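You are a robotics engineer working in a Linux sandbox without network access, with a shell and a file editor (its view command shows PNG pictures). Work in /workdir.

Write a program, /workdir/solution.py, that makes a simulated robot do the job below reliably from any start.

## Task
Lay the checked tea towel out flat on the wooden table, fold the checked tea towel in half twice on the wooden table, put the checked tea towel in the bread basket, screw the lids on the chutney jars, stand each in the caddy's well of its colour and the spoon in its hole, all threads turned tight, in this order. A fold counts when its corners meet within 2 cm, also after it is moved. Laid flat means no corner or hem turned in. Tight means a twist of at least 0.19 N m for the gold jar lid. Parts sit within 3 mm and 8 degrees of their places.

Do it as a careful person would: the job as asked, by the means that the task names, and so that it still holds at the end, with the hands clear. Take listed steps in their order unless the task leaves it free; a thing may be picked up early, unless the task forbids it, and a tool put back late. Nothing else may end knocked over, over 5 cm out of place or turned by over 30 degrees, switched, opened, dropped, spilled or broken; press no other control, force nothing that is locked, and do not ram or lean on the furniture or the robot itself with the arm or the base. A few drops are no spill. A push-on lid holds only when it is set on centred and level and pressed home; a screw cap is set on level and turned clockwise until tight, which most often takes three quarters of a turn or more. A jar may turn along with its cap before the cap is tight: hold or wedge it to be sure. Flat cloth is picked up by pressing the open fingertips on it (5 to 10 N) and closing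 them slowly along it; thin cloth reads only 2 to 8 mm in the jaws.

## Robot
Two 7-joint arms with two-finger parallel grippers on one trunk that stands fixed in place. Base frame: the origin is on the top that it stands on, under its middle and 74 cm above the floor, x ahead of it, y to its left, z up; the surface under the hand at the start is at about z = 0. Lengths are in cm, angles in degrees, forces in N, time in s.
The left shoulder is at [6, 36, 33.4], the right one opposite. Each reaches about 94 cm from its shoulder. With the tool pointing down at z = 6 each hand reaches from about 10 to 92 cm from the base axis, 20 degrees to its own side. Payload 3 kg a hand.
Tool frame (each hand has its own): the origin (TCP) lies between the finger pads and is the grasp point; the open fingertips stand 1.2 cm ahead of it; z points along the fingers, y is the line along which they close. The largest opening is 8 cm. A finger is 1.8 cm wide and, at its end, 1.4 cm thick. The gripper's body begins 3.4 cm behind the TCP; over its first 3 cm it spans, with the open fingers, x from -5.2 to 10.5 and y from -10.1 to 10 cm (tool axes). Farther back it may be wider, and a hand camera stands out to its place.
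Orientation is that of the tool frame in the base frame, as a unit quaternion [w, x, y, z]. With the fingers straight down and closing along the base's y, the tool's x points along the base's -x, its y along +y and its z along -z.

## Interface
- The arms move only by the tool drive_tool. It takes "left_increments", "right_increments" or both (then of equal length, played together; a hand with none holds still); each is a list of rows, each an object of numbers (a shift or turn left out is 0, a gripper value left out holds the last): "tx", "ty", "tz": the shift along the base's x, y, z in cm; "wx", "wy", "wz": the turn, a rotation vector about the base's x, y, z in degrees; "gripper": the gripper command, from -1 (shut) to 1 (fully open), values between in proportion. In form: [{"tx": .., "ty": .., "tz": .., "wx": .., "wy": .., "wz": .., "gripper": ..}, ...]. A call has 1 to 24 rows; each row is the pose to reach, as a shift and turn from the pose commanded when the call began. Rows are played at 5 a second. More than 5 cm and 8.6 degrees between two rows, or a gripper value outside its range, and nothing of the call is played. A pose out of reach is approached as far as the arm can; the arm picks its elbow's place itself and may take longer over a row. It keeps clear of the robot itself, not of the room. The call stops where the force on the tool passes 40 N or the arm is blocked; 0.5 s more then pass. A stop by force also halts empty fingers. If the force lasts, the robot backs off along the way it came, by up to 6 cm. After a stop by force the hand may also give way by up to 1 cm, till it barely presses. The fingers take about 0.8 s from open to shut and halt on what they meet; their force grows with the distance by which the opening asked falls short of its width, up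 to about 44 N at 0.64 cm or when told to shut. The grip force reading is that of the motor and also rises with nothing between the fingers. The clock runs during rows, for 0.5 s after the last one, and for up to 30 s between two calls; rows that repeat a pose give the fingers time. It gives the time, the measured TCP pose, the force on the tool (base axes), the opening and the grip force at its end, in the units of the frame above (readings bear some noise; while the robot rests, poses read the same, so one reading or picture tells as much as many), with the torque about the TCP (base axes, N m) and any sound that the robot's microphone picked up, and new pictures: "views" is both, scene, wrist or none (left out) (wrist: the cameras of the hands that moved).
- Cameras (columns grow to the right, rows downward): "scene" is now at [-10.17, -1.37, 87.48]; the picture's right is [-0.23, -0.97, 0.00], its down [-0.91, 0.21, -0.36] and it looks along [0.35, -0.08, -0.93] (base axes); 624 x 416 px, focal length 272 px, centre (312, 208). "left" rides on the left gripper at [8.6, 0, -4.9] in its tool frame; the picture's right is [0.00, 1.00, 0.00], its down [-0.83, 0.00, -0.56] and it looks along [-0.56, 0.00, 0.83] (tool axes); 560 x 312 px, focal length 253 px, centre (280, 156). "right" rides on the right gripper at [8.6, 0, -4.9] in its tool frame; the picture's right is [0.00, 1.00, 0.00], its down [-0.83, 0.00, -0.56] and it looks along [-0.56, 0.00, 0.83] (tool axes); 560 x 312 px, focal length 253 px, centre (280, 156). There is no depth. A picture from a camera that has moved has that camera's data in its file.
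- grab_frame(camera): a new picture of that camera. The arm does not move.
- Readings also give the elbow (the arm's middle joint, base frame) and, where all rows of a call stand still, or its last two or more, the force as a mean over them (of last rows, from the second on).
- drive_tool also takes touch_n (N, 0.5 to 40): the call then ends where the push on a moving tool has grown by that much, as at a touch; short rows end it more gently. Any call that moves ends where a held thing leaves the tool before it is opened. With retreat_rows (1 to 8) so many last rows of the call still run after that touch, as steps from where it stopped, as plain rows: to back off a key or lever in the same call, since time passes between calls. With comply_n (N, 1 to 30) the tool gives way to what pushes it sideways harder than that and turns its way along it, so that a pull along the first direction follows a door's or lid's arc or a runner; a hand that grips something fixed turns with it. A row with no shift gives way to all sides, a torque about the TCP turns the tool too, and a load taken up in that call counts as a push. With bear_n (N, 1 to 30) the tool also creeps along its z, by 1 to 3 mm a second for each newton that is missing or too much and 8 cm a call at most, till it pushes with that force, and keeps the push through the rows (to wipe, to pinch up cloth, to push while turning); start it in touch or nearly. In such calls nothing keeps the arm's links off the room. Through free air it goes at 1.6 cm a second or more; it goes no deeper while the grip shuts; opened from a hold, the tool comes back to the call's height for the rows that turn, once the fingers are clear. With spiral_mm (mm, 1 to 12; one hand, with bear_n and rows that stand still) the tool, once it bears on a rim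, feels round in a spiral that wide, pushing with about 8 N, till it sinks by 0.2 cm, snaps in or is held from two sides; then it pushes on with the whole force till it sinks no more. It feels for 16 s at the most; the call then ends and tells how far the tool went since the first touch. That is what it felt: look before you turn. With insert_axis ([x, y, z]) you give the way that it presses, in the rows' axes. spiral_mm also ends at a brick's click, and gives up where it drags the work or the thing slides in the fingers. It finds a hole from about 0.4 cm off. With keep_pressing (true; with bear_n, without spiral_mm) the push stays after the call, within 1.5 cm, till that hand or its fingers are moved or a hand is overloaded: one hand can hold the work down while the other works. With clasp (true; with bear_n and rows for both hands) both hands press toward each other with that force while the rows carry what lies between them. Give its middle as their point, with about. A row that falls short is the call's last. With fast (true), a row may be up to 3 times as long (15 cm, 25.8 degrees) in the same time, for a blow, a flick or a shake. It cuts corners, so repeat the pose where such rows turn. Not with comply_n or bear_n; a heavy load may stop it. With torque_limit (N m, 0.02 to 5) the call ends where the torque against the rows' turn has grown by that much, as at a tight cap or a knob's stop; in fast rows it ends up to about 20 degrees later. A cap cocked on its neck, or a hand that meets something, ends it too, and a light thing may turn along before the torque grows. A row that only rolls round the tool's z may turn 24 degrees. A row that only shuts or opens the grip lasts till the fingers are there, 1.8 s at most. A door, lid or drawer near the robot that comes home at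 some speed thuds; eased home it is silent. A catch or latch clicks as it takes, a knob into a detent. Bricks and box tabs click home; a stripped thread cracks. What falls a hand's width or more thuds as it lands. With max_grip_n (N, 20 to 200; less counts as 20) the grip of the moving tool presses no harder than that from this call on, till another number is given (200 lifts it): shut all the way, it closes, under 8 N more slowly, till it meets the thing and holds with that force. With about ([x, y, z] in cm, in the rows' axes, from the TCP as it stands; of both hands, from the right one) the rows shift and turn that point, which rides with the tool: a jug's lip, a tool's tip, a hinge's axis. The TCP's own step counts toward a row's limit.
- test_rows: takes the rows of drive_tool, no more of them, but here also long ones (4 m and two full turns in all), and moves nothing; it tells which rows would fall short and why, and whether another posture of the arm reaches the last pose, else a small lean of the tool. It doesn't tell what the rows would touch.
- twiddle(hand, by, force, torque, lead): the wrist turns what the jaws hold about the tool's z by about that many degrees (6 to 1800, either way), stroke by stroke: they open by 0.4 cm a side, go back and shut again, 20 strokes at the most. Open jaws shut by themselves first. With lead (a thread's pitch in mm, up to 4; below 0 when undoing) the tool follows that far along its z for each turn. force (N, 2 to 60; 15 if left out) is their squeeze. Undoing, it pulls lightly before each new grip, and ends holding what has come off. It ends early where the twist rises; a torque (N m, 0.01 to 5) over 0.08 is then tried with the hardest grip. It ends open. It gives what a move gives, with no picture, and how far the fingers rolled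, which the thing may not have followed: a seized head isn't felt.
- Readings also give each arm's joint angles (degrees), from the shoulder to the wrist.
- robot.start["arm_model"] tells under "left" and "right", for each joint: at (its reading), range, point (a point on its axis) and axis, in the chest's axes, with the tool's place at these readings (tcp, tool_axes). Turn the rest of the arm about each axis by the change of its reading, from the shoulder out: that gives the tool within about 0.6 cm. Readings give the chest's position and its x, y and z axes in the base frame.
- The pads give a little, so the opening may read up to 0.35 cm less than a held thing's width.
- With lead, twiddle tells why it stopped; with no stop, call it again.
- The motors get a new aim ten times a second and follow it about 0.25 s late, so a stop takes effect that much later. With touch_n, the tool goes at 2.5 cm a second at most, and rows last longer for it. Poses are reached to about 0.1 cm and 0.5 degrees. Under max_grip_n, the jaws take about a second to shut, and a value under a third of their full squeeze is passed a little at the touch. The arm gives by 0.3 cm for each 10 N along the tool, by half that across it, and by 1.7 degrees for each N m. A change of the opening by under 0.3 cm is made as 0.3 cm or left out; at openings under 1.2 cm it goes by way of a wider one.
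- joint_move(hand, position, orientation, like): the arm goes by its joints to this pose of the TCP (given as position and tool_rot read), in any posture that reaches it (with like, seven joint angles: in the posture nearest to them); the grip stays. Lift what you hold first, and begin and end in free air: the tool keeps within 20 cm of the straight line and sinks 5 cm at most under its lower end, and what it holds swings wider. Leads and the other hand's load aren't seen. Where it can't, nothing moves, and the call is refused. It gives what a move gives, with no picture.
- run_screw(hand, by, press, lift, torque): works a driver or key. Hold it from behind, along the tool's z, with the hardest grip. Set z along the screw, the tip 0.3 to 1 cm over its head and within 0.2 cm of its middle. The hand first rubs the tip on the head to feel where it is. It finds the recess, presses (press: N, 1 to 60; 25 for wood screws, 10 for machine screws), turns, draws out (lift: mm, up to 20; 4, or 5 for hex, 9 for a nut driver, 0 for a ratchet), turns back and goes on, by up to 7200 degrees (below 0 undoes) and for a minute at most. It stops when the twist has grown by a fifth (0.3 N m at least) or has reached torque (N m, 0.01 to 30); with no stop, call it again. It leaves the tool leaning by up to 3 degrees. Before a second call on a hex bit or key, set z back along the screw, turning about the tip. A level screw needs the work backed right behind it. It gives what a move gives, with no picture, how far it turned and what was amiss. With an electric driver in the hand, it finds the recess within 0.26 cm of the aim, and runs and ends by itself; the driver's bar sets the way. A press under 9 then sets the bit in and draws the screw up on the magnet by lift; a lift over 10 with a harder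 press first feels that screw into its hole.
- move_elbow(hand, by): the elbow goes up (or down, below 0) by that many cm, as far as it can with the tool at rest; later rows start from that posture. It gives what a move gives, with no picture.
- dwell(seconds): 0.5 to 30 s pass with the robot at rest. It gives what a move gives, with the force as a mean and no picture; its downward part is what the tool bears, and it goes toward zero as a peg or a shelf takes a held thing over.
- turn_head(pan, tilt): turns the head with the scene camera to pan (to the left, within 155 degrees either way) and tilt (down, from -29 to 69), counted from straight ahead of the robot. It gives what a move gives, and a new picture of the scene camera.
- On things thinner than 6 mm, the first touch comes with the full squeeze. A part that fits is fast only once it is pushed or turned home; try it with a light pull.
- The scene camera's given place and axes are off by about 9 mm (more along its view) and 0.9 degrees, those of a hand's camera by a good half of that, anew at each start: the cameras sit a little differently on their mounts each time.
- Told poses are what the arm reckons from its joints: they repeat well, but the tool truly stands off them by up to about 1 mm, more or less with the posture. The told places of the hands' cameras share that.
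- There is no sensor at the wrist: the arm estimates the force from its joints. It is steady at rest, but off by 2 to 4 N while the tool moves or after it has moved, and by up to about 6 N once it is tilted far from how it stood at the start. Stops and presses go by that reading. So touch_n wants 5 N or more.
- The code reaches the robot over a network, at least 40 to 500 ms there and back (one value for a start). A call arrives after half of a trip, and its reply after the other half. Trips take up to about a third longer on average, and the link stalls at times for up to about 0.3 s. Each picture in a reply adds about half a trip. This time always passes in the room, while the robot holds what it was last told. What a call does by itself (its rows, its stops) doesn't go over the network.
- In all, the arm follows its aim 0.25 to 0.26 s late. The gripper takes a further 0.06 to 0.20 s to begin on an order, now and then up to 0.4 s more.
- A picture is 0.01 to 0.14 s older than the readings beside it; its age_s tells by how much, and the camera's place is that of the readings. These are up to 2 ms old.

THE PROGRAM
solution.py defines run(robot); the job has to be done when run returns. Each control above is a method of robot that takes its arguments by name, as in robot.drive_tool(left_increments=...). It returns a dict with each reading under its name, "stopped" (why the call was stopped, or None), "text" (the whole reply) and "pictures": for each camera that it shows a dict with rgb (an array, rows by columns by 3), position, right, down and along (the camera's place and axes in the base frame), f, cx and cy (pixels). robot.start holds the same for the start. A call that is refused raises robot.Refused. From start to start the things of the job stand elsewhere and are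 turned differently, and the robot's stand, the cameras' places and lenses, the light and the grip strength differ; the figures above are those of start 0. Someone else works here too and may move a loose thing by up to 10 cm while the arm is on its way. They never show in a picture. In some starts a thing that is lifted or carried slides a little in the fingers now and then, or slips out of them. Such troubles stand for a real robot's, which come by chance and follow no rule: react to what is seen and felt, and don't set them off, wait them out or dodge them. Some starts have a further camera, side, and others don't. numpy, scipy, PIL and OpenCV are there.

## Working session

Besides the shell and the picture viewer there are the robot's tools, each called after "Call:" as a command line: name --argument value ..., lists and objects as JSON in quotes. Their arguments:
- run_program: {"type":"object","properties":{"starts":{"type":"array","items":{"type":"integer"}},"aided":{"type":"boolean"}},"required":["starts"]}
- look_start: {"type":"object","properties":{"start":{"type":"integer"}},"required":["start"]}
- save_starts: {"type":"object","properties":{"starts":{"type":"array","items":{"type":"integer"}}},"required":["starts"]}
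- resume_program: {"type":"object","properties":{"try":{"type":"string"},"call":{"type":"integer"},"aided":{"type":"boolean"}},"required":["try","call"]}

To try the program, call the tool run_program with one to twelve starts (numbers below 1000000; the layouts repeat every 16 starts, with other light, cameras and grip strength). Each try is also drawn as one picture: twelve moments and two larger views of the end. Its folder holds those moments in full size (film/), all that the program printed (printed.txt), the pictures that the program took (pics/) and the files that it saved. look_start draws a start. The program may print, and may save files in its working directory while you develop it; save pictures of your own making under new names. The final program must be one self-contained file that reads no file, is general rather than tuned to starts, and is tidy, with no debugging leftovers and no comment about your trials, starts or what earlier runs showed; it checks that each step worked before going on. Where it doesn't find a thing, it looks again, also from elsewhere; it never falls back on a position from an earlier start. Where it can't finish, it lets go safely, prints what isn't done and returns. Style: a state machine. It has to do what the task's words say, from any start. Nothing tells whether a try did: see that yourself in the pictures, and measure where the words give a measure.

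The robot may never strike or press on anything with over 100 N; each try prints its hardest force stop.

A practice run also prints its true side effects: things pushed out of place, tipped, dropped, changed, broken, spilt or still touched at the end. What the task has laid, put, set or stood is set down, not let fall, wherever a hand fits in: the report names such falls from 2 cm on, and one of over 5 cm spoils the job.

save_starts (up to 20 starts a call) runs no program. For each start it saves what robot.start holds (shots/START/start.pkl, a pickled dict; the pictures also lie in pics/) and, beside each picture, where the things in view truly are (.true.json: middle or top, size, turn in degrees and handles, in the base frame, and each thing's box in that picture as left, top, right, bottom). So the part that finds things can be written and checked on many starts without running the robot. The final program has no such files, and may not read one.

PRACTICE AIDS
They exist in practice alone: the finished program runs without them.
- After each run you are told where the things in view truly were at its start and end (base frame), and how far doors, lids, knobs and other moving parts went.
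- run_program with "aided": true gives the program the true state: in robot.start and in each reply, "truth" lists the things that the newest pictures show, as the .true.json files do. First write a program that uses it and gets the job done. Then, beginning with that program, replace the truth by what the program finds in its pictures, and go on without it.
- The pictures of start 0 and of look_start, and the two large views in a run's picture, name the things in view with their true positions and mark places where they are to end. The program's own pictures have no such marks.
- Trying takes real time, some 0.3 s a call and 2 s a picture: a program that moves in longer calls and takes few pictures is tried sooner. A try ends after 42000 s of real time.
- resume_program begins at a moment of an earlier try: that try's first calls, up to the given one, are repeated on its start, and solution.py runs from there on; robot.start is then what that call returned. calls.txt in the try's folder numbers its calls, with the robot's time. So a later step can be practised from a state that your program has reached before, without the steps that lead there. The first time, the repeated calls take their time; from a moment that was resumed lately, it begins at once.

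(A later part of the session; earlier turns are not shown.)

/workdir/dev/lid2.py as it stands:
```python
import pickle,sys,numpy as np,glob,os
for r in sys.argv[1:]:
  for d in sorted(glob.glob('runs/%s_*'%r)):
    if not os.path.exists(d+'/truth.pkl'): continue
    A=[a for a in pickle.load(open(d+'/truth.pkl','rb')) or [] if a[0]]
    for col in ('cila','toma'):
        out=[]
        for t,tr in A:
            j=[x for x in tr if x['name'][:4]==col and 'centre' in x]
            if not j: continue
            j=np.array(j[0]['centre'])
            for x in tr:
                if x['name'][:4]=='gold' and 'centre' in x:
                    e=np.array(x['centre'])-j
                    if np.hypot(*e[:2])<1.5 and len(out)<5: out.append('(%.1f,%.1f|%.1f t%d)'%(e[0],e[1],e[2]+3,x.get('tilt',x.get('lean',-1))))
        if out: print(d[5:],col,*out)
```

```bash
cd /workdir; cat src/d_towel.py src/e_basket.py; cat dev/full.py; cat dev/fb.sh
```

```text
# ---------------------------------------------------------------- finding the towel

LENGTH, WIDTH, CHECK = 39.6, 31.5, 1.98
FINGER_ROW = 228  # a hand camera sees its own fingers below this row


class Corner:
    """A point of the towel's outline, the heading from it into the cloth, and how like a true corner it looks."""

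    def __init__(self, xy, inward, likeness):
        self.xy, self.inward, self.likeness = xy, inward, likeness


class Rectangle:
    """A rectangle on the table; `ahead` is the direction of its sides that lies nearest to x."""

    def __init__(self, centre, yaw, depth, breadth):
        self.centre, self.yaw, self.depth, self.breadth = centre, yaw, depth, breadth
        self.ahead, self.left = toward(yaw), toward(yaw + 90)

    def point(self, ahead, left):
        return self.centre + np.multiply.outer(ahead, self.ahead) + np.multiply.outer(left, self.left)

    def corners(self):
        return self.point(self.depth / 2 * vec(-1, -1, 1, 1), self.breadth / 2 * vec(-1, 1, 1, -1))


def checks(along, across):
    """The redness of the weave at these distances from the outer edges of a red check."""
    first, second = (np.clip(0.5 + 1.5 * np.sin(np.pi * d / CHECK), 0, 1) for d in (along, across))
    return 0.25 * (first + second) + 0.5 * first * second


def woodiness(red, yellow):
    """A measure of colour that is lower for both the white and the red of the cloth than for the wood next to it."""
    return yellow - 0.6 * np.maximum(red - yellow - 0.15, 0)


def correlation(a, b):
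    a, b = (x - x.mean(axis=-1, keepdims=True) for x in (a, b))
    return (a * b).sum(axis=-1) / np.sqrt((a * a).sum(axis=-1) * (b * b).sum(axis=-1) + 1e-9)


class Towel:
    """The towel as one picture shows it, mapped onto the level z. Its red checks tell it from other things."""

    def __init__(self, view, near, reach=32.0, z=0.15, last_row=FINGER_ROW):
        grid = self.grid = Grid(near - reach, near + reach, 0.14)
        colours = view.sample(grid.xy, z)
        seen = np.isfinite(colours[..., 0]) & (view.project(with_height(grid.xy, z))[..., 1] < last_row)
        red, yellow = (np.where(seen, tint, 0).astype(np.float32)
                       for tint in view.tint(cv2.GaussianBlur(np.nan_to_num(colours), (0, 0), 1.0)))
        self.redness = red
        spots = cv2.morphologyEx(((red > 0.12) & (red - yellow > 0.3)).astype(np.uint8), cv2.MORPH_OPEN, grid.disc(0.3))
        labels, count = ndimage.label(cv2.dilate(spots, grid.disc(2.2)))
        numbers = [ndimage.label(spots * (labels == label))[1] for label in range(1, count + 1)]
        self.found = max(numbers, default=0) >= 3
        if not self.found:
            return
        mask = self.cloth_around(spots * (labels == 1 + np.argmax(numbers)), red, yellow, seen)
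        contour = max(cv2.findContours(mask, cv2.RETR_EXTERNAL, cv2.CHAIN_APPROX_NONE)[0], key=cv2.contourArea)
        self.mask = cv2.drawContours(np.zeros_like(mask), [contour], 0, 1, cv2.FILLED)
        self.soft_mask = cv2.GaussianBlur(self.mask.astype(np.float32), (0, 0), 1.0)
        self.outline = grid.low + grid.cell * contour[:, 0]
        self.centre = grid.xy[self.mask > 0].mean(axis=0)
        self.area = self.mask.sum() * grid.cell ** 2
        self.in_sight = cv2.erode(seen.astype(np.uint8), grid.disc(0.7), borderValue=0)
        self.rim = self.outline[self.in_sight[contour[:, 0, 1], contour[:, 0, 0]] > 0]
        self.whole = len(self.rim) == len(self.outline)

    def cloth_around(self, spots, red, yellow, seen):
        """Tells cloth from the wood next to it, even where that shines."""
        grid = self.grid
        distance = ndimage.distance_transform_edt(spots == 0) * grid.cell
        core = cv2.morphologyEx(spots, cv2.MORPH_CLOSE, grid.disc(2.4)) > 0
        shade = woodiness(red, yellow)
        cloth = grid.mean_where(shade, core & (cv2.dilate(spots, grid.disc(0.3)) == 0), 2.0)
        shade = np.minimum(shade - cloth, 0.3)
        wood = grid.mean_over(cv2.dilate(grid.mean_over(shade * seen, 0.4), grid.disc(1.5)), 0.8)
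        for _ in range(3):
            mask = seen & (((shade < wood / 2) & (distance < 3.4)) | (core & (shade < 0.09)))
            mask = cv2.morphologyEx(mask.astype(np.uint8), cv2.MORPH_OPEN, grid.disc(0.15))
            bare = seen & (ndimage.binary_fill_holes(cv2.dilate(mask, grid.disc(0.3))) == 0) & (shade > 0.02)
            wood = grid.mean_where(shade, bare, 0.6)
        filled = ndimage.binary_fill_holes(mask).astype(np.uint8)
        return filled & cv2.dilate(cv2.morphologyEx(filled, cv2.MORPH_OPEN, grid.disc(0.9)), grid.disc(0.45))

    def corners(self, least=0.72):
        """The true corners that lie flat and free, the clearest first."""
        cover = self.grid.at(self.grid.mean_over(self.mask, 2.0), self.outline)
        peaks = (cover == ndimage.minimum_filter1d(cover, 31, mode="wrap")) & (cover > 0.15) & (cover < 0.4)
        peaks &= self.grid.at(self.in_sight, self.outline) > 0.9
        fitted = sorted((self.fit_corner(xy) for xy in self.outline[peaks]), key=lambda corner: -corner.likeness)
        return [corner for i, corner in enumerate(fitted)
                if corner.likeness > least and all(norm(corner.xy - other.xy) > 2 for other in fitted[:i])]

    def inward_at(self, xy, radius):
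        close = (self.mask > 0) & (np.linalg.norm(self.grid.xy - xy, axis=2) < radius)
        return heading(self.grid.xy[close].mean(axis=0) - xy)

    def fit_corner(self, guess):
        """Fits two square edges to the outline here and compares the cloth between them with the weave."""
        steps = np.arange(0.3, 4.6, 0.3)
        rim = np.concatenate([np.c_[steps, 0 * steps + gap] for gap in (0.2, 0.45, -0.2, -0.45)])
        rim, side = np.r_[rim, rim[:, ::-1]], np.tile(np.sign(rim[:, 1]), 2)
        shifts, inward = np.arange(-0.75, 0.76, 0.15), self.inward_at(guess, 3.5)
        places = guess + np.array(list(itertools.product(shifts, shifts)))
        best = (-1.0,)
        for angle in inward + np.arange(-12, 12.1, 2):
            edges = np.array([toward(angle - 45), toward(angle + 45)])
            fits = (2 * self.grid.at(self.soft_mask, places[:, None] + rim @ edges) - 1) @ side / len(side)
            best = max(best, (fits.max(), angle, places[fits.argmax()], edges), key=lambda trial: trial[0])
        fit, angle, xy, edges = best
        patch = np.array(list(itertools.product(steps, steps)))
        weaves = np.array([checks(*(patch + CHECK * vec(*phase)).T) for phase in itertools.product((0, 1), (0, 1))])
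        return Corner(xy, angle, min(fit, correlation(weaves, self.grid.at(self.redness, xy + patch @ edges)).max()))

    def tip(self, direction):
        """The end of the towel in this direction: a true corner if one lies there, else its farthest point."""
        reach = self.outline @ direction
        corners = [corner for corner in self.corners(0.6) if corner.xy @ direction > reach.max() - 2.5]
        xy = self.outline[reach.argmax()]
        return corners[0] if corners else Corner(xy, self.inward_at(xy, 7.0), 0.0)

    def skew(self, corner):
        """By how much a corner's edges are turned from the weave that shows in the towel's middle."""
        close = np.linalg.norm(self.grid.xy - self.centre, axis=2) < 6.0
        waves = np.exp(1j * np.pi / CHECK * self.grid.xy[close] @ np.array([toward(angle) for angle in range(180)]).T)
        strength = np.abs((self.redness[close] - self.redness[close].mean()) @ waves)
        return abs(nearest_turn(corner.inward - 45 - np.argmax(strength[:90] + strength[90:]), 0, 90))

    def long_side(self, corner):
        """1 if a corner's long edge is its left one, -1 if it is its right one, and 0 where that does not show."""
        left, right = (((self.outline - corner.xy) @ toward(corner.inward + turn)).max() for turn in (45, -45))
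        return int(np.sign(left - right)) if max(left, right) > WIDTH + 0.5 else 0

    def rectangle(self):
        """The rectangle along the outline's four sides, and how far the outline strays from it."""
        centre, _, angle = cv2.minAreaRect(self.outline.astype(np.float32))
        centre, yaw = np.array(centre), nearest_turn(angle, 0.0, 90.0)
        for _ in range(3):
            local = (self.outline - centre) @ np.array([toward(yaw), toward(yaw + 90)]).T
            sides = np.c_[local, -local]
            nearest = (sides - sides.max(axis=0)).argmax(axis=1)
            offsets = np.array([np.median(sides[nearest == i, i]) for i in range(4)])
            across, gaps = (sides[np.arange(len(sides)), (nearest + k) % 4] for k in (1, 0))
            gaps = gaps - offsets[nearest]
            centre = centre + (offsets[:2] - offsets[2:]) / 2 @ np.array([toward(yaw), toward(yaw + 90)])
            yaw -= math.degrees(np.clip(gaps, -0.5, 0.5) @ across / (across @ across))
        box = Rectangle(centre, yaw, *(offsets[:2] + offsets[2:] + self.grid.cell))
        missing = max(np.linalg.norm(self.outline - corner, axis=1).min() for corner in box.corners())
        return box, max(np.abs(gaps).max(), missing - 0.3)

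    def evenness(self, box):
        """How well the worst patch of the rectangle shows one regular weave that runs along its sides."""
        steps = np.arange(-2.8, 2.9, 0.4)
        patch = np.array(list(itertools.product(steps, steps)))
        phases = np.arange(0, 2 * CHECK, CHECK / 6)
        weaves = np.array([checks(*(patch + phase).T) for phase in itertools.product(phases, phases)])
        spans = [np.linspace(3.4 - size / 2, size / 2 - 3.4, round(size / 3.5)) for size in (box.depth, box.breadth)]
        return min(correlation(weaves, self.grid.at(self.redness, box.point(*(patch + middle).T))).max()
                   for middle in itertools.product(*spans))


def fit_end(outline, end, way, breadth):
    """Fits the end of a strip about this broad to points of its outline; returns its middle and the way toward it."""
    expected = breadth
    for _ in range(12):
        along, across = ((outline - end) @ np.array([way, left_of(way)]).T).T
        beside, side = np.abs(across) - breadth / 2, np.sign(across)
        front = along > beside
        gaps = np.where(front, along, beside)
        used = (along > -9) & (np.abs(gaps) < 4) & (np.hypot(along, beside) > 2)
        if min((used & front).sum(), (used & ~front).sum()) < 15:
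            raise Setback("the edge to fold onto is not to be seen")
        slopes = np.c_[front, ~front * side, ~front / 2, np.where(front, -across, side * along)]
        weights = used / np.sqrt(np.maximum(np.abs(gaps), 0.15))
        ahead, left, wider, turn = np.linalg.lstsq(np.r_[slopes * weights[:, None], [(0, 0, 2, 0)]],
                                                   np.r_[gaps * weights, 2 * (expected - breadth)], rcond=None)[0]
        end, way, breadth = end + ahead * way + left * left_of(way), toward(heading(way) + math.degrees(turn)), breadth + wider
    return end, way


# ---------------------------------------------------------------- finding the basket

BASKET_LENGTH, BASKET_WIDTH, BASKET_RIM, BASKET_FLOOR = 28.0, 23.0, 3.8, 0.5


def find_basket(view, near, reach):
    """The basket's rim as a rectangle, or None. Wicker is more golden than the table and all else on it."""
    grid = Grid(near - reach - 19, near + reach + 19, 0.25)
    red, yellow = view.tint(view.sample(grid.xy, BASKET_RIM))
    known = np.nan_to_num(yellow, nan=-1.0) > -0.2
    gold = np.where(known, np.clip((yellow - red) / 0.12, 0, 1) - 0.5, 0).astype(np.float32)

    def band(yaw, offset):
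        """Points along the rim's straight parts, so far outside its edge."""
        along, across = (np.linspace(2.5 - size / 2, size / 2 - 2.5, 24) for size in (BASKET_LENGTH, BASKET_WIDTH))
        box = Rectangle(np.zeros(2), yaw, BASKET_LENGTH, BASKET_WIDTH)
        return np.array([box.point(along, side * (BASKET_WIDTH / 2 + offset)) for side in (-1, 1)]
                        + [box.point(side * (BASKET_LENGTH / 2 + offset), across) for side in (-1, 1)])

    def best_place(yaw):
        kernel = np.zeros((161, 161), np.float32)
        for offset in (-0.7, -0.3, 0.3, 0.7):
            columns, rows = np.rint(band(yaw, offset) / grid.cell).astype(int).reshape(-1, 2).T + 80
            np.add.at(kernel, (rows, columns), -np.sign(offset))
        score = cv2.filter2D(gold, -1, kernel, borderType=cv2.BORDER_CONSTANT)
        best = np.unravel_index(score.argmax(), score.shape)
        return score[best], yaw, tuple(grid.xy[best])

    rough = max(map(best_place, range(-90, 90, 4)))[1]
    _, yaw, centre = max(map(best_place, range(rough - 3, rough + 4)))
    sides = (grid.at(gold, centre + band(yaw, -0.5)) - grid.at(gold, centre + band(yaw, 0.7))).mean(axis=1)
    if min(sides[:2].max(), sides[2:].max()) < 0.45 or norm(centre - near) > reach:
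        return None
    return Rectangle(vec(*centre), yaw, BASKET_LENGTH, BASKET_WIDTH)
_run, _wt = run, work_through
def hook(cls, name, after=None):
    f = getattr(cls, name)
    def g(self, *a, **k):
        if name == 'survey' and time.time() - _T0 > LIMIT[0] * 60 and self.stage == CRUMPLED or time.time() - _T0 > LIMIT[1] * 60: raise SystemExit
        if name == 'take_spoon' and not LIMIT[2]: raise SystemExit
        log(name, getattr(self, 'colour', ''), self.worker.reading['time_s'], 'call', NCALL[0])
        try: r = f(self, *a, **k)
        except Setback as e: log('SETBACK', e); raise
        if after: after(self)
        return r
    g.__name__ = name; setattr(cls, name, g)
def after(cls, name, fn):
    f = getattr(cls, name)
    def g(self, *a, **k):
        r = f(self, *a, **k); fn(self, r, *a); return r
    g.__name__ = name; setattr(cls, name, g)
def hooks():
    instrument(None, None)
    for n in 'survey hang_from_corner stretch_diagonal spread_from_edge spread_from_side lay_flat smooth bring_back fold_once turn_strip open_flap fold_again take_corners hand_over recover fetch'.split():
        if hasattr(TowelWork, n): hook(TowelWork, n)
    hook(TowelWork, 'put_in_basket'); hook(TowelWork, 'check_basket', lambda T: log('   BASKET', T.basket.centre, T.basket.yaw, tw(), spreadc()))
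    for n in 'take_spoon cap_jar screw_lid reseat_lid stand_jar stand_spoon check_result recover'.split(): hook(JarWork, n)
    after(Worker, 'scoop', lambda w, r, pins, *a: (log('   scoop', *['%s %s w%.2f' % (h[0], pins[h][:2], w.width(h)) for h in pins]), [w.view(h) for h in pins if VIEWS and len(pins) == 1]))
    _wo, _pg = TowelWork.wipe_open, Worker.play_grips
    def wo(T, fold, flap):
        w = T.worker
        def pg(w, *a):
            r = _pg(w, *a)
            if 'out of reach' in w.reading['text']: log('   SHORT', w.reading['text'].split('\n')[-1][:150])
            if TRUTH and VIEWS: [w.view(h) for h in HANDS]; rel(fold, 'step')
            return r
        if TRUTH: w.call('grab_frame', camera='scene'); rel(fold, 'low flap %.2f' % flap)
        Worker.play_grips = pg
        try: _wo(T, fold, flap)
        finally: Worker.play_grips = _pg
        if TRUTH: w.call('grab_frame', camera='scene'); rel(fold, 'wiped')
        LAST[:] = [fold]
    TowelWork.wipe_open = wo
    after(TowelWork, 'fold_once', lambda T, r: (T.worker.call('grab_frame', camera='scene'), rel(LAST[0], 'pressed')) if TRUTH else 0)
    after(TowelWork, 'hand_over', lambda T, r: offs(T.worker, 'given', 'right') if TRUTH else 0)
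    after(Worker, 'release', lambda w, r, h, *a: offs(w, 'free', 'right') if TRUTH and a == (3.0, 8.0) else 0)
    after(TowelWork, 'far_edge', lambda T, r, g, *a: log('   far_edge', g, r[0] - g, '%.1f' % heading(r[1])))
    after(Worker, 'press_down', lambda w, r, t, o: log('   press', *['%s F%.1f dz%.2f r%.2f' % (h[0], w.force(h)[2], w.pose(h)[2] - t[h][2], w.pose(h)[5] - t[h][5]) for h in t]))
    after(Worker, 'shut_gently', lambda w, r, h, *a: offs(w, 'shut', h) if TRUTH else 0)
    after(TowelWork, 'let_go_outward', lambda T, r: offs(T.worker, 'let go', 'left') if TRUTH else 0)
    _g = Worker.grip
    def grip(self, h, o, **k):
        _g(self, h, o, **k)
        if o == 0: log('   grip', h, self.width(h))
    Worker.grip = grip
    _fb = find_basket
    def fb(view, near, reach):
        r = _fb(view, near, reach); t = [x for x in true('basket') if 'centre' in x]
        log('   basket', r and (r.centre, r.yaw), t and (t[0]['centre'][:2], t[0]['yaw'] + 90)); return r
    globals()['find_basket'] = fb
def rel(fold, tag):
    t = true('towel')
    if not t: return
    c = np.array(t[0]['own_corners']); E = np.array([fold.way, left_of(fold.way)]).T; q = (c[:, :2] - fold.origin) @ E
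    log('  ', tag, *['%d:(%.1f,%.1f|%.1f)' % (i, *q[i], c[i, 2]) for i in range(4)], spreadc() if abs(fold.way[1]) > .7 else '')
LAST = []
VIEWS = False
LIMIT = (35, 80, True)
def work_through(work, state, *a):
    if isinstance(work, TowelWork):
        w = work.worker; log('MOUNTS', [l.mount.tolist() for l in w.lenses.values()]); log('WOOD', [l.wood.tolist() for l in w.lenses.values()]); log('POSTS', np.array(w.posts).tolist())
    return _wt(work, state, *a)
def run(robot):
    hooks()
    import traceback, sys; sys.stdout = _LOG
    try: _run(robot)
    except SystemExit: pass
    except Exception: log(traceback.format_exc()); builtins.print('CRASH', file=sys.__stdout__)
    finally:
        log('end call', NCALL[0], round(time.time() - _T0)); pickle.dump(TRUTH.get('all'), open('truth.pkl', 'wb'))
#!/bin/bash
cd /workdir; dev/build.sh dev/clib.py dev/flib.py src/z_main.py dev/full.py "$@"
```

```bash
cd /workdir; cat dev/j3.py; cat dev/build.sh; cat dev/o.sh dev/p.sh; ls runs 2>/dev/null | tail -5; ls | head -50
```

```text
def run(robot):
    w = Worker(robot); J = JarWork(w); fails = 0
    _fd = Worker.feel_down
    def fd(self, hand, z, **k):
        r = _fd(self, hand, z, **k); log('    feel', hand[0], self.pose(hand)[:4], 'aim %.2f' % z); return r
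    Worker.feel_down = fd
    _pl = JarWork.press_on_lid
    def pl(self, jar):
        r = _pl(self, jar); log('    press %.2f' % r); return r
    JarWork.press_on_lid = pl
    def cal():
        J.calibrate_cameras(); log([l.mount for l in w.lenses.values()]); return J.choose_step
    state = cal
    while state and fails < 5:
        if state.__name__ != 'choose_step': log(state.__name__, J.colour, w.reading['time_s'], J.spoon_tip if J.spoon_tip is not None else '')
        try: state = state()
        except Setback as e:
            log('SETBACK', state.__name__, e); fails += 1
            try: J.recover()
            except Setback as e: log('SETBACK in recover', e)
            state = state if state is cal else J.choose_step
    log('end', J.undone(), w.reading['time_s'], round(time.time() - _T0))
    pickle.dump(TRUTH.get('all'), open('truth.pkl', 'wb'))
#!/bin/bash
cd /workdir; cat src/[a-y]_*.py dev/dbg.py "$@" > solution.py; python3 -m py_compile solution.py && (python3 -m pyflakes solution.py 2>/dev/null | head)
#!/bin/bash
for r in "$@"; do for d in /workdir/runs/${r}_*; do echo ${d##*/}; grep -vE "^(MOUNTS|WOOD|POSTS|variant|\[)|^ +(look|open|basket)" $d/log.txt | cut -c1-170; done; done
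#!/bin/bash
for r in "$@"; do for d in /workdir/runs/${r}_*; do echo ${d##*/}; grep -vE "^(MOUNTS|WOOD|POSTS|variant|\[)" $d/log.txt | cut -c1-190; done; done
172_start37
173_start37
174_start37
175_start13
175_start39
__pycache__
dev
old
pics
runs
shots
solution.py
src
start0
summ.py
```

```bash
cd /workdir; cat dev/clib.py dev/flib.py | head -220
```

```text
MOUNTS = {}
def tw():
    t = true('towel'); return '' if not t else 'open %.2f top %.1f ' % (t[0]['lies_open'], t[0]['top_z']) + str(t[0]['own_corners']).replace(' ', '')
def instrument(w, T):
    _look = TowelWork.look; _over = TowelWork.look_over
    def look(self, hand, xy, *a, **k):
        return report(self, hand, _look(self, hand, xy, *a, **k))
    def over(self, xy):
        r = _over(self, xy); return r if hasattr(r, 'told') else report(self, 'over', r)
    TowelWork.look_over = over
    def report(self, hand, r):
        s = ''; r.told = 1
        if r.found:
            b, st = r.rectangle(); s = '%s %.1fx%.1f y%.1f s%.2f e%.2f' % (b.centre, b.depth, b.breadth, b.yaw, st, r.evenness(b) if min(b.depth, b.breadth) > 8 else 0) + ' ' + ' '.join('(%.1f,%.1f|%.2f)' % (*c.xy, c.likeness) for c in r.corners(.6))
        log('   look', hand[0], r.found and r.whole, s, '\n        ', tw(), spreadc() if self.stage > 2 else ''); return r
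    TowelWork.look = look
    _p = Worker.pinch
    def pinch(self, g, *a, **k):
        try: return _p(self, g, *a, **k)
        finally: log('   pinch', *['%s %s w%.2f' % (h[0], g[h][[0, 1, 3]], self.width(h)) for h in g])
    Worker.pinch = pinch
    _t = TowelWork.tauten
    def taut(self, l):
        r = _t(self, l); log('   taut %.1f' % r, self.worker.force('left')); return r
    TowelWork.tauten = taut
def machine(w, T, state, limit=14, stop=()):
    n = 0
    while state and n < limit and state.__name__ not in stop:
        n += 1; log(state.__name__, w.reading['time_s'], 'call', NCALL[0])
        try: state = state()
        except Setback as e:
            log('SETBACK', e)
            try: T.recover()
            except Setback as e: log('SETBACK in recover', e)
            state = T.survey
    log('end', w.reading['time_s'], 'call', NCALL[0], round(time.time() - _T0))
    pickle.dump(TRUTH.get('all'), open('truth.pkl', 'wb'))
def restore(robot):
    """dev/resume.txt: one line per resume, 'rundir stage laid state stop1,stop2'"""
    spec = open('/workdir/dev/resume.txt').read().split('\n')[variant()].split(); log(spec)
    w = Worker(robot); w.reading = dict(w.reading); w.reading['pictures'] = pickle.load(open('/workdir/shots/0/start.pkl', 'rb'))['pictures']
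    J = JarWork(w); T = TowelWork(w); instrument(w, T)
    for line in open('/workdir/runs/%s/log.txt' % spec[0]):
        k, _, v = line.partition(' ')
        if k in ('MOUNTS', 'WOOD', 'POSTS'): log(line.strip()); v = eval(v)
        if k == 'MOUNTS':
            for l, m in zip(w.lenses.values(), v): l.mount = np.array(m)
        if k == 'WOOD':
            for l, m in zip(w.lenses.values(), v): l.wood = np.array(m)
        if k == 'POSTS': w.posts = [tuple(p) for p in v]
    T.place = CLEAR_AREA if len(spec) < 5 or "EDGE" not in spec[-1] else vec(50, 45); T.stage = int(spec[1]); T.laid = bool(int(spec[2])); NCALL[0] = int(spec[3])
    if 'left_position' not in w.reading: w.call('dwell', seconds=0.5)
    return w, J, T, spec[4:]
def see(w, tag):
    w.call('grab_frame', camera='scene'); log('  ', tag, tw())
def watch(w):
    _c, _g = Worker.carry, Worker.grip
    def carry(self, *a, **k):
        _c(self, *a, **k); see(self, 'carried')
    def grip(self, h, o, **k):
        if o == 0: self.view(h)
        _g(self, h, o, **k); log('   grip', h, o, self.width(h))
    Worker.carry, Worker.grip = carry, grip
def spreadc():
    t = true('towel')
    if not t: return ''
    c = np.array(t[0]['own_corners']); return 'SPREAD %.2f' % np.linalg.norm(c[:, None] - c, axis=2).max()
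def see(w, tag):
    w.call('grab_frame', camera='scene'); log('  ', tag, tw(), spreadc())
def go(T, n, state='survey'): _wt(T, getattr(T, state), T.survey, n)
def offs(w, tag, cam='scene'):
    w.call('grab_frame', camera=cam); t = true('towel')
    if not t: log('  ', tag, 'unseen'); return
    c = np.array(t[0]['own_corners']); log('  ', tag, 'c2', c[2], *['%d:(%.1f,%.1f,%.1f)' % (i, *(c[i] - c[2])) for i in (3, 0, 1)], spreadc(), 'mid', t[0]['centre'], 'w %.2f %.2f' % (w.width('left'), w.width('right')), 'call', NCALL[0])
```

```bash
cd /workdir; ls runs/175_start13; dev/p.sh 175 | head -70; python3 dev/lid2.py 159 | head -30; tail -40 solution.py
```

```text
calls.txt
film
film.png
log.txt
pics
printed.txt
solution.py
175_start13
parked t 62.6 [ 47.99  39.97  29.98 -19.81   0.19   0.27] F [-0.9, 0.9, 0.5] Tz -0.01 w 8.0 g 0.1 j [17, -21, -22, 145, -10, 55, -18]
wound t 65.1 [ 48.02  40.    29.95 -19.92   0.     0.  ] F [-1.5, 0.3, 1.1] Tz 0.02 w 8.0 g 0.0 j [71, -56, -66, 140, -51, 78, 14]
unwound t 65.1 [ 48.02  40.    29.95 -19.92   0.     0.  ] F [-1.5, 0.3, 1.1] Tz 0.02 w 8.0 g 0.0 j [71, -56, -66, 140, -51, 78, 14]
parked t 65.1 [ 37.97 -51.98  30.01  29.91  -0.03  -0.11] F [0.4, -1.0, -1.5] Tz -0.05 w 8.0 g 0.0 j [-26, -32, 0, 155, 0, 57, -56]
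wound t 70.3 [ 38.   -51.95  30.    30.13  -0.14  -0.08] F [-0.2, 1.3, -1.8] Tz 0.04 w 8.0 g 0.1 j [-148, 53, 127, 152, -42, 73, -22]
unwound t 75.5 [ 38.02 -52.    30.01  29.8    0.03   0.11] F [-0.9, 0.5, -1.0] Tz -0.09 w 8.0 g 0.1 j [-27, -32, 0, 155, 0, 57, -56]
    noreach r [ 38. -52.  30.  30.   0.   0.] -> [ 26.  14.  28.  45. -26.   0.] [-27, -32, 0, 155, 0, 57, -56] row 2, 3 (row 2: the arm would meet the other arm; short by 5.5 cm and 2.0 deg
    noreach r [ 38. -52.  30.  30.   0.   0.] -> [ 26.  14.  28.  45. -26.   0.] [-27, -32, 0, 155, 0, 57, -56] row 5, 6, 7 (row 5: the arm would meet the other arm; short by 5.6 cm and 20.0
rest 6.220000000000001 call 87
   over 0.2 lid [ 0.2 -0.2  7.5] tilt 0 jar [30.9 23.8] tcp [30.96 23.62  8.03] F [ 0.4 -0.4 -1.3] 134.6
   touch lid [0.  0.  5.6] tilt 0 jar [31.  23.7] tcp [30.94 23.64  6.21] F [-2.   1.2 -0.2] 137.0
175_start39
parked t 52.1 [ 48.05  39.97  29.97 -19.92   0.23   0.04] F [-0.6, -1.9, 0.4] Tz -0.01 w 8.0 g 0.0 j [16, -21, -21, 144, -9, 55, -18]
wound t 54.5 [ 48.01  39.97  29.96 -20.04   0.23   0.04] F [-1.6, -1.2, 0.8] Tz 0.13 w 8.0 g 0.0 j [71, -56, -66, 140, -51, 77, 14]
unwound t 54.5 [ 48.01  39.97  29.96 -20.04   0.23   0.04] F [-1.6, -1.2, 0.8] Tz 0.13 w 8.0 g 0.0 j [71, -56, -66, 140, -51, 77, 14]
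parked t 54.5 [ 38.   -52.04  30.01  29.66  -0.08   0.14] F [-0.2, -0.4, -0.6] Tz -0.11 w 8.0 g 0.0 j [-14, -33, -13, 154, -8, 58, -50]
wound t 60.0 [ 37.98 -52.03  30.    30.02  -0.08   0.14] F [-0.5, 1.1, -1.2] Tz -0.09 w 8.0 g 0.0 j [-149, 53, 127, 152, -42, 73, -22]
unwound t 65.2 [ 38.   -52.02  30.    30.13  -0.06  -0.22] F [1.5, -1.0, -1.3] Tz 0.01 w 8.0 g 0.1 j [-27, -32, 0, 155, 0, 57, -57]
    noreach r [ 38. -52.  30.  30.  -0.  -0.] -> [ 26.  14.  28.  45. -26.   0.] [-27, -32, 0, 155, 0, 57, -57] row 2, 3 (row 2: the arm would meet the other arm; short by 5.2 cm and 2.0 deg
    noreach r [ 38. -52.  30.  30.  -0.  -0.] -> [ 26.  14.  28.  45. -26.   0.] [-27, -32, 0, 155, 0, 57, -57] row 5, 6, 7 (row 5: the arm would meet the other arm; short by 5.3 cm and 19.0
rest 6.720000000000001 call 87
   over 0.2 lid [ 0.4 -0.1  7.4] tilt 0 jar [30.9 20.2] tcp [31.27 20.27  8.5 ] F [ 0.  -1.8  1.1] 116.7
   touch lid [ 0.4 -0.1  6.3] tilt 0 jar [30.9 20.2] tcp [31.25 20.25  7.38] F [-1.4 -0.6  0.9] 118.7
  STOP 123.7 stopped in row 2 (right hand): it sank and bears again, or is held from two sides; the commanded pose is now the measured one
   spiral lid [0.  0.  5.6] tilt 0 jar [31.  20.3] tcp [31.02 20.42  6.7 ] F [ 0.1 -0.4  0.3] 123.7
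stopped in row 2 (right hand): it sank and bears again, or is held from two sides; the commanded pose is now the measured one ['the right tool went since the first touch: [-0.24, 0.14, -0.69
159_start32 cila (-0.1,0.2|7.3 t0) (0.0,0.1|5.6 t0) (0.0,0.0|5.6 t0) (0.0,0.0|5.6 t0) (0.0,0.0|5.6 t0)
159_start32 toma (0.0,0.2|7.0 t0) (0.0,0.0|5.6 t0) (0.0,0.0|5.6 t0) (0.0,0.0|5.6 t0) (0.0,0.0|5.6 t0)
159_start35 cila (0.2,-0.1|7.3 t0) (0.0,0.0|5.6 t0) (0.0,0.0|5.6 t0) (0.0,0.0|5.6 t0) (0.0,0.0|5.6 t0)
159_start35 toma (0.0,-0.1|7.3 t0) (0.0,0.0|5.6 t0) (0.0,0.0|5.6 t0) (0.0,0.0|5.6 t0) (0.0,0.0|5.6 t0)
159_start37 cila (0.0,0.0|7.4 t0) (0.0,0.0|5.6 t0) (0.0,0.0|5.6 t0) (0.0,0.0|5.6 t0) (0.0,0.0|5.6 t0)
159_start37 toma (-0.1,0.0|7.4 t0) (0.0,0.0|5.6 t0) (0.0,0.0|5.6 t0) (0.0,0.0|5.6 t0) (0.0,0.0|5.6 t0)
159_start38 cila (0.2,-0.1|7.4 t1) (0.0,0.0|5.6 t1) (0.0,0.0|5.6 t0) (0.0,0.0|5.6 t0) (0.0,0.0|5.6 t0)
159_start38 toma (0.1,0.0|7.5 t0) (0.0,0.0|5.6 t0) (0.0,0.0|5.6 t0) (0.0,0.0|5.6 t0) (0.0,0.0|5.6 t0)
159_start39 cila (0.2,0.1|7.4 t0) (0.1,0.1|6.1 t4) (0.1,0.1|7.1 t179) (0.1,0.1|6.3 t179) (0.1,0.1|6.3 t180)
159_start39 toma (0.1,0.0|7.3 t0) (0.1,0.0|6.6 t0) (-0.1,-0.3|5.8 t16) (-0.1,-0.3|5.8 t16) (-0.1,-0.3|5.8 t16)
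159_start41 cila (0.2,0.0|7.5 t1) (0.0,0.0|5.6 t0) (0.0,0.0|5.6 t0) (0.0,0.0|5.6 t0) (0.0,0.0|5.6 t0)
159_start41 toma (0.0,0.0|7.4 t0) (0.0,0.0|5.6 t0) (0.0,0.0|5.6 t0) (0.0,0.0|5.6 t0) (0.0,0.0|5.6 t0)
159_start42 cila (0.1,-0.1|7.5 t0) (0.0,0.0|5.6 t0) (0.0,0.0|5.6 t0) (0.0,0.0|5.6 t0) (0.0,0.0|5.6 t0)
159_start42 toma (0.0,0.0|7.1 t2) (0.0,0.0|5.6 t1) (0.0,0.0|5.6 t0) (0.0,0.0|5.6 t0) (0.0,0.0|5.6 t0)
Arms.call = _count(Arms.call); Arms.reaches = _count(Arms.reaches)
CADDIES = [[22.1, 2.3], [23.9, 1.7], [20.5, 4.9], [20.5, 2.7], [23.6, 2.9], [19.7, 2.0], [20.6, 4.2], [18.1, 4.0], [23.3, 1.8], [20.8, 2.0], [24.1, 3.7], [23.4, 5.2], [22.7, 3.1], [21.2, 2.3], [21.1, 2.8], [20.0, 4.3]]
def layout():
    c = next(t['centre'][:2] for _, T in TRUTH['all'] for t in T if 'caddy' in t['name'])
    return int(np.linalg.norm(np.array(CADDIES) - c, axis=1).argmin())
_reaches = Arms.reaches; NFAIL = {}
def reaches(self, hand, path):
    t = self.robot.test_rows; box = []
    class R:
        def test_rows(_, **k): box.append(t(**k)); return box[0]
    rb, self.robot = self.robot, R()
    try: r = _reaches(self, hand, path)
    finally: self.robot = rb
    key = self.reading['time_s']; NFAIL[key] = NFAIL.get(key, 0) + (not r)
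    if not r and NFAIL[key] < 3: log('    noreach', hand[0], self.pose(hand).round(), '->', np.atleast_2d(path)[-1].round(), [round(x) for x in self.reading[hand + '_joint angles']], box[0][hand + ' hand would fall short'][:130])
    return r
Arms.reaches = reaches
def lidstate(w, tag, col='cilantro'):
    j = np.array(true(col)[0]['centre']); L = min(true('gold'), key=lambda x: norm(np.array(x['centre'])[:2] - j[:2]))
    log('  ', tag, 'lid', np.array(L['centre']) - j + (0, 0, 3), 'tilt', L.get('tilt'), 'jar', j[:2], 'tcp', w.pose('right')[:3], 'F', w.force('right'), w.reading['time_s'])
def run(robot):
    w = Worker(robot); J = JarWork(w)
    J.calibrate_cameras()
    for h in HANDS:
        st(w, h, 'parked'); x, y, z, q = map(float, rotation(PARKED[h]).as_quat()); s = 1 if h == 'left' else -1
        try: r = w.call('joint_move', hand=h, position=PARKED[h][:3].tolist(), orientation=[q, x, y, z], like=[s * 150, 25, -s * 140, 145, 0, 55, s * 25]); st(w, h, 'wound')
        except Setback as e: log(e)
        w.unwind(h); st(w, h, 'unwound')
    J.take_spoon(); J.choose_step()
    lid, top = min(J.lids, key=lambda found: norm(found[0] - J.jars[J.colour]))
    J.take_lid(lid, top)
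    lean, rest = J.taken_at[4], J.taken_at[2] - top + TRAY_FLOOR + JAR_HEIGHT + 0.7
    log('rest', rest, 'call', NCALL[0])
    for k, r in enumerate((0.2, 0.3, 0.4, 0.5)):
        jar = J.find_jar(over=11) + r * toward(100 * k + 50 * layout())
        w.travel("right", [pose(jar, rest + 1.8, yaw, lean) for yaw in (90, 50, 130)], over=10); lidstate(w, 'over %.1f' % r)
        z = w.feel_down("right", rest - 1.0, step=0.3); lidstate(w, 'touch')
        if z > rest + 0.2:
            w.play({'right': [{'tz': 0.0}] * 2}, bear_n=10, spiral_mm=4); lidstate(w, 'spiral'); log(w.reading['stopped'], [l for l in w.reading['text'].split('\n') if 'spiral' in l or 'touch' in l])
        w.lift('right', 11, step=1.0)
```

```bash
cd /workdir; for d in runs/159_*; do echo $d; sed -n '/^take_spoon/,$p' $d/log.txt | grep -E "STOP|SETBACK" | cut -c1-200 | head -5; done; cat runs/159_start32/printed.txt | tail -20; cat dev/dbg.py | head -60
```

```text
runs/159_start32
  STOP 596.4 stopped in row 15 (right hand): the arm was blocked (hand on something outside); the commanded pose is now the measured one
  STOP 614.1 stopped in row 15 (right hand): the arm was blocked (hand on something outside); the commanded pose is now the measured one
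SETBACK the jar did not slide into its well
runs/159_start34
runs/159_start35
  STOP 615.9 stopped in row 15 (right hand): the arm was blocked (hand on something outside); the commanded pose is now the measured one
  STOP 633.8 stopped in row 14 (right hand): the arm was blocked (hand on something outside); the commanded pose is now the measured one
runs/159_start36
runs/159_start37
  STOP 530.8 stopped in row 14 (right hand): the arm was blocked (hand on something outside); the commanded pose is now the measured one
runs/159_start38
runs/159_start39
SETBACK the green jar is no longer where it was
SETBACK the green jar is no longer where it was
  STOP 1887.9 stopped in row 4 (right hand): the force on the tool passed its limit at 56 N (the readings are from after the stop); the commanded pose is 
  STOP 1952.3 stopped in row 4 (right hand): the held thing left the tool; the commanded pose is now the measured one
SETBACK stopped in row 4 (right hand): the held thing left the tool
runs/159_start40
runs/159_start41
runs/159_start42
  STOP 728.9 stopped in row 14 (right hand): the arm was blocked (hand on something outside); the commanded pose is now the measured one
  STOP 746.2 stopped in row 10 (right hand): the arm was blocked (hand on something outside); the commanded pose is now the measured one


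# ---- dev only
import builtins, time, json, pickle
_LOG = open('log.txt', 'a')
def log(*a): builtins.print(*a, file=_LOG, flush=True)
np.set_printoptions(precision=2, suppress=True, linewidth=200)
TRUTH = {}
_T0 = time.time()
_call = Arms.call
def _traced(self, name, **kw):
    out = _call(self, name, **kw)
    if out.get('truth'): TRUTH['now'] = out['truth']; TRUTH.setdefault('all', []).append((out.get('time_s'), out['truth']))
    if out.get('stopped') and 'as was asked' not in out['stopped']: log('  STOP', out['time_s'], out['stopped'][:140])
    return out
Arms.call = _traced
def true(name):
    return [t for t in TRUTH.get('now', []) if name in t['name']]
def st(a, h, tag):
    L = a.reading; log(tag, 't', L['time_s'], a.pose(h), 'F', L[h + '_ft_force'], 'Tz', L[h + '_torque'][2], 'w', L[h + '_width'], 'g', L[h + '_gripper_force'], 'j', [round(x) for x in L[h + '_joint angles']])
def variant():
    f = '/workdir/dev/variant.txt'; k = int(open(f).read()); open(f, 'w').write(str(k + 1)); log('variant', k); return k
NCALL = [0]
def _count(robot_call):
    def f(self, *a, **k):
        NCALL[0] += 1; return robot_call(self, *a, **k)
    return f
Arms.call = _count(Arms.call); Arms.reaches = _count(Arms.reaches)
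CADDIES = [[22.1, 2.3], [23.9, 1.7], [20.5, 4.9], [20.5, 2.7], [23.6, 2.9], [19.7, 2.0], [20.6, 4.2], [18.1, 4.0], [23.3, 1.8], [20.8, 2.0], [24.1, 3.7], [23.4, 5.2], [22.7, 3.1], [21.2, 2.3], [21.1, 2.8], [20.0, 4.3]]
def layout():
    c = next(t['centre'][:2] for _, T in TRUTH['all'] for t in T if 'caddy' in t['name'])
    return int(np.linalg.norm(np.array(CADDIES) - c, axis=1).argmin())
_reaches = Arms.reaches; NFAIL = {}
def reaches(self, hand, path):
    t = self.robot.test_rows; box = []
    class R:
        def test_rows(_, **k): box.append(t(**k)); return box[0]
    rb, self.robot = self.robot, R()
    try: r = _reaches(self, hand, path)
    finally: self.robot = rb
    key = self.reading['time_s']; NFAIL[key] = NFAIL.get(key, 0) + (not r)
    if not r and NFAIL[key] < 3: log('    noreach', hand[0], self.pose(hand).round(), '->', np.atleast_2d(path)[-1].round(), [round(x) for x in self.reading[hand + '_joint angles']], box[0][hand + ' hand would fall short'][:130])
    return r
Arms.reaches = reaches
```

```bash
cd /workdir; sed -n '/^take_spoon/,$p' runs/159_start32/log.txt | cut -c1-160
```

```text
take_spoon green 510.6 call 276
   grip left 0.73
    noreach r [ 38. -52.  30.  30.   0.   0.] -> [ 26.  14.  28.  45. -26.   0.] [-39, -33, 12, 155, 8, 58, -63] row 2, 3 (row 2: the arm would meet the other a
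    noreach r [ 38. -52.  30.  30.   0.   0.] -> [ 26.  14.  28.  45. -26.   0.] [-39, -33, 12, 155, 8, 58, -63] row 5, 6, 7 (row 5: the arm would meet the othe
cap_jar green 544.9 call 304
   grip right 5.35
    noreach r [ 15.  17.  10. 145.  -0.  -0.] -> [ 35.  23.  13.  45. -22.   0.] [-54, -30, 136, 127, 36, 36, -90] row 2, 3, 4, 5 (row 2: the arm would meet the
screw_lid green 575.9 call 323
  STOP 596.4 stopped in row 15 (right hand): the arm was blocked (hand on something outside); the commanded pose is now the measured one
  STOP 614.1 stopped in row 15 (right hand): the arm was blocked (hand on something outside); the commanded pose is now the measured one
    noreach r [ 31.  19.   8. 138.  -0.   0.] -> [ 26.  14.  28.  45. -26.   0.] [-90, -34, 156, 115, 23, 36, -87] row 3, 4 (row 3: the arm would meet the other
    noreach r [ 31.  19.   8. 138.  -0.   0.] -> [ 26.  14.  28.  45. -26.   0.] [-90, -34, 156, 115, 23, 36, -87] row 5, 6, 7 (row 5: the arm would meet the ot
cap_jar red 642.3 call 360
    noreach r [25.  6. 18. 80.  0. -0.] -> [  7.  17.   2. 114.   0.   0.] [-37, 1, 102, 144, -2, 36, -13] row 1 (row 1: the arm would meet the other arm; short
    noreach r [25.  6. 18. 80.  0. -0.] -> [  7.  17.   2. 104.   0.   0.] [-37, 1, 102, 144, -2, 36, -13] row 1 (row 1: the arm would meet the other arm; short
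   grip right 5.3
screw_lid red 671.9 call 382
    noreach r [ 23.  18.   8. 145.   0.  -0.] -> [ 26.  14.  28.  45. -26.   0.] [51, 28, 20, 123, -18, 31, -60] row 3, 4, 5 (row 3: the arm would meet the othe
    noreach r [ 23.  18.   8. 145.   0.  -0.] -> [ 26.  14.  28.  45. -26.   0.] [51, 28, 20, 123, -18, 31, -60] row 6, 7, 8 (row 6: the arm would meet the othe
stand_jar red 740.6 call 419
   grip right 5.36
    noreach r [ 30.   6.  13.  45. -22.   0.] -> [ 26.  14.  28.  45. -26.   0.] [32, 20, 27, 124, -4, 59, 17] row 2, 3 (row 2: the arm would meet the other arm
    noreach r [ 30.   6.  13.  45. -22.   0.] -> [ 26.  14.  28.  45. -26.   0.] [32, 20, 27, 124, -4, 59, 17] row 5, 6, 7 (row 5: the arm would meet the other 
stand_jar green 778.8 call 448
   grip right 5.36
SETBACK the jar did not slide into its well
stand_jar: the jar did not slide into its well
recover green 801.6 call 462
    noreach r [ 31.  19.  12. 168.  -0.   0.] -> [ 26.  14.  28.  45. -26.   0.] [49, 28, 18, 116, -13, 39, -94] row 3, 4, 5 (row 3: the arm would meet the othe
    noreach r [ 31.  19.  12. 168.  -0.   0.] -> [ 26.  14.  28.  45. -26.   0.] [49, 28, 18, 116, -13, 39, -94] row 6, 7, 8 (row 6: the arm would meet the othe
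stand_jar green 820.3 call 477
   grip right 5.35
stand_spoon green 851.2 call 496
check_result green 876.5 call 513
The job is done.
end call 522 1479
```

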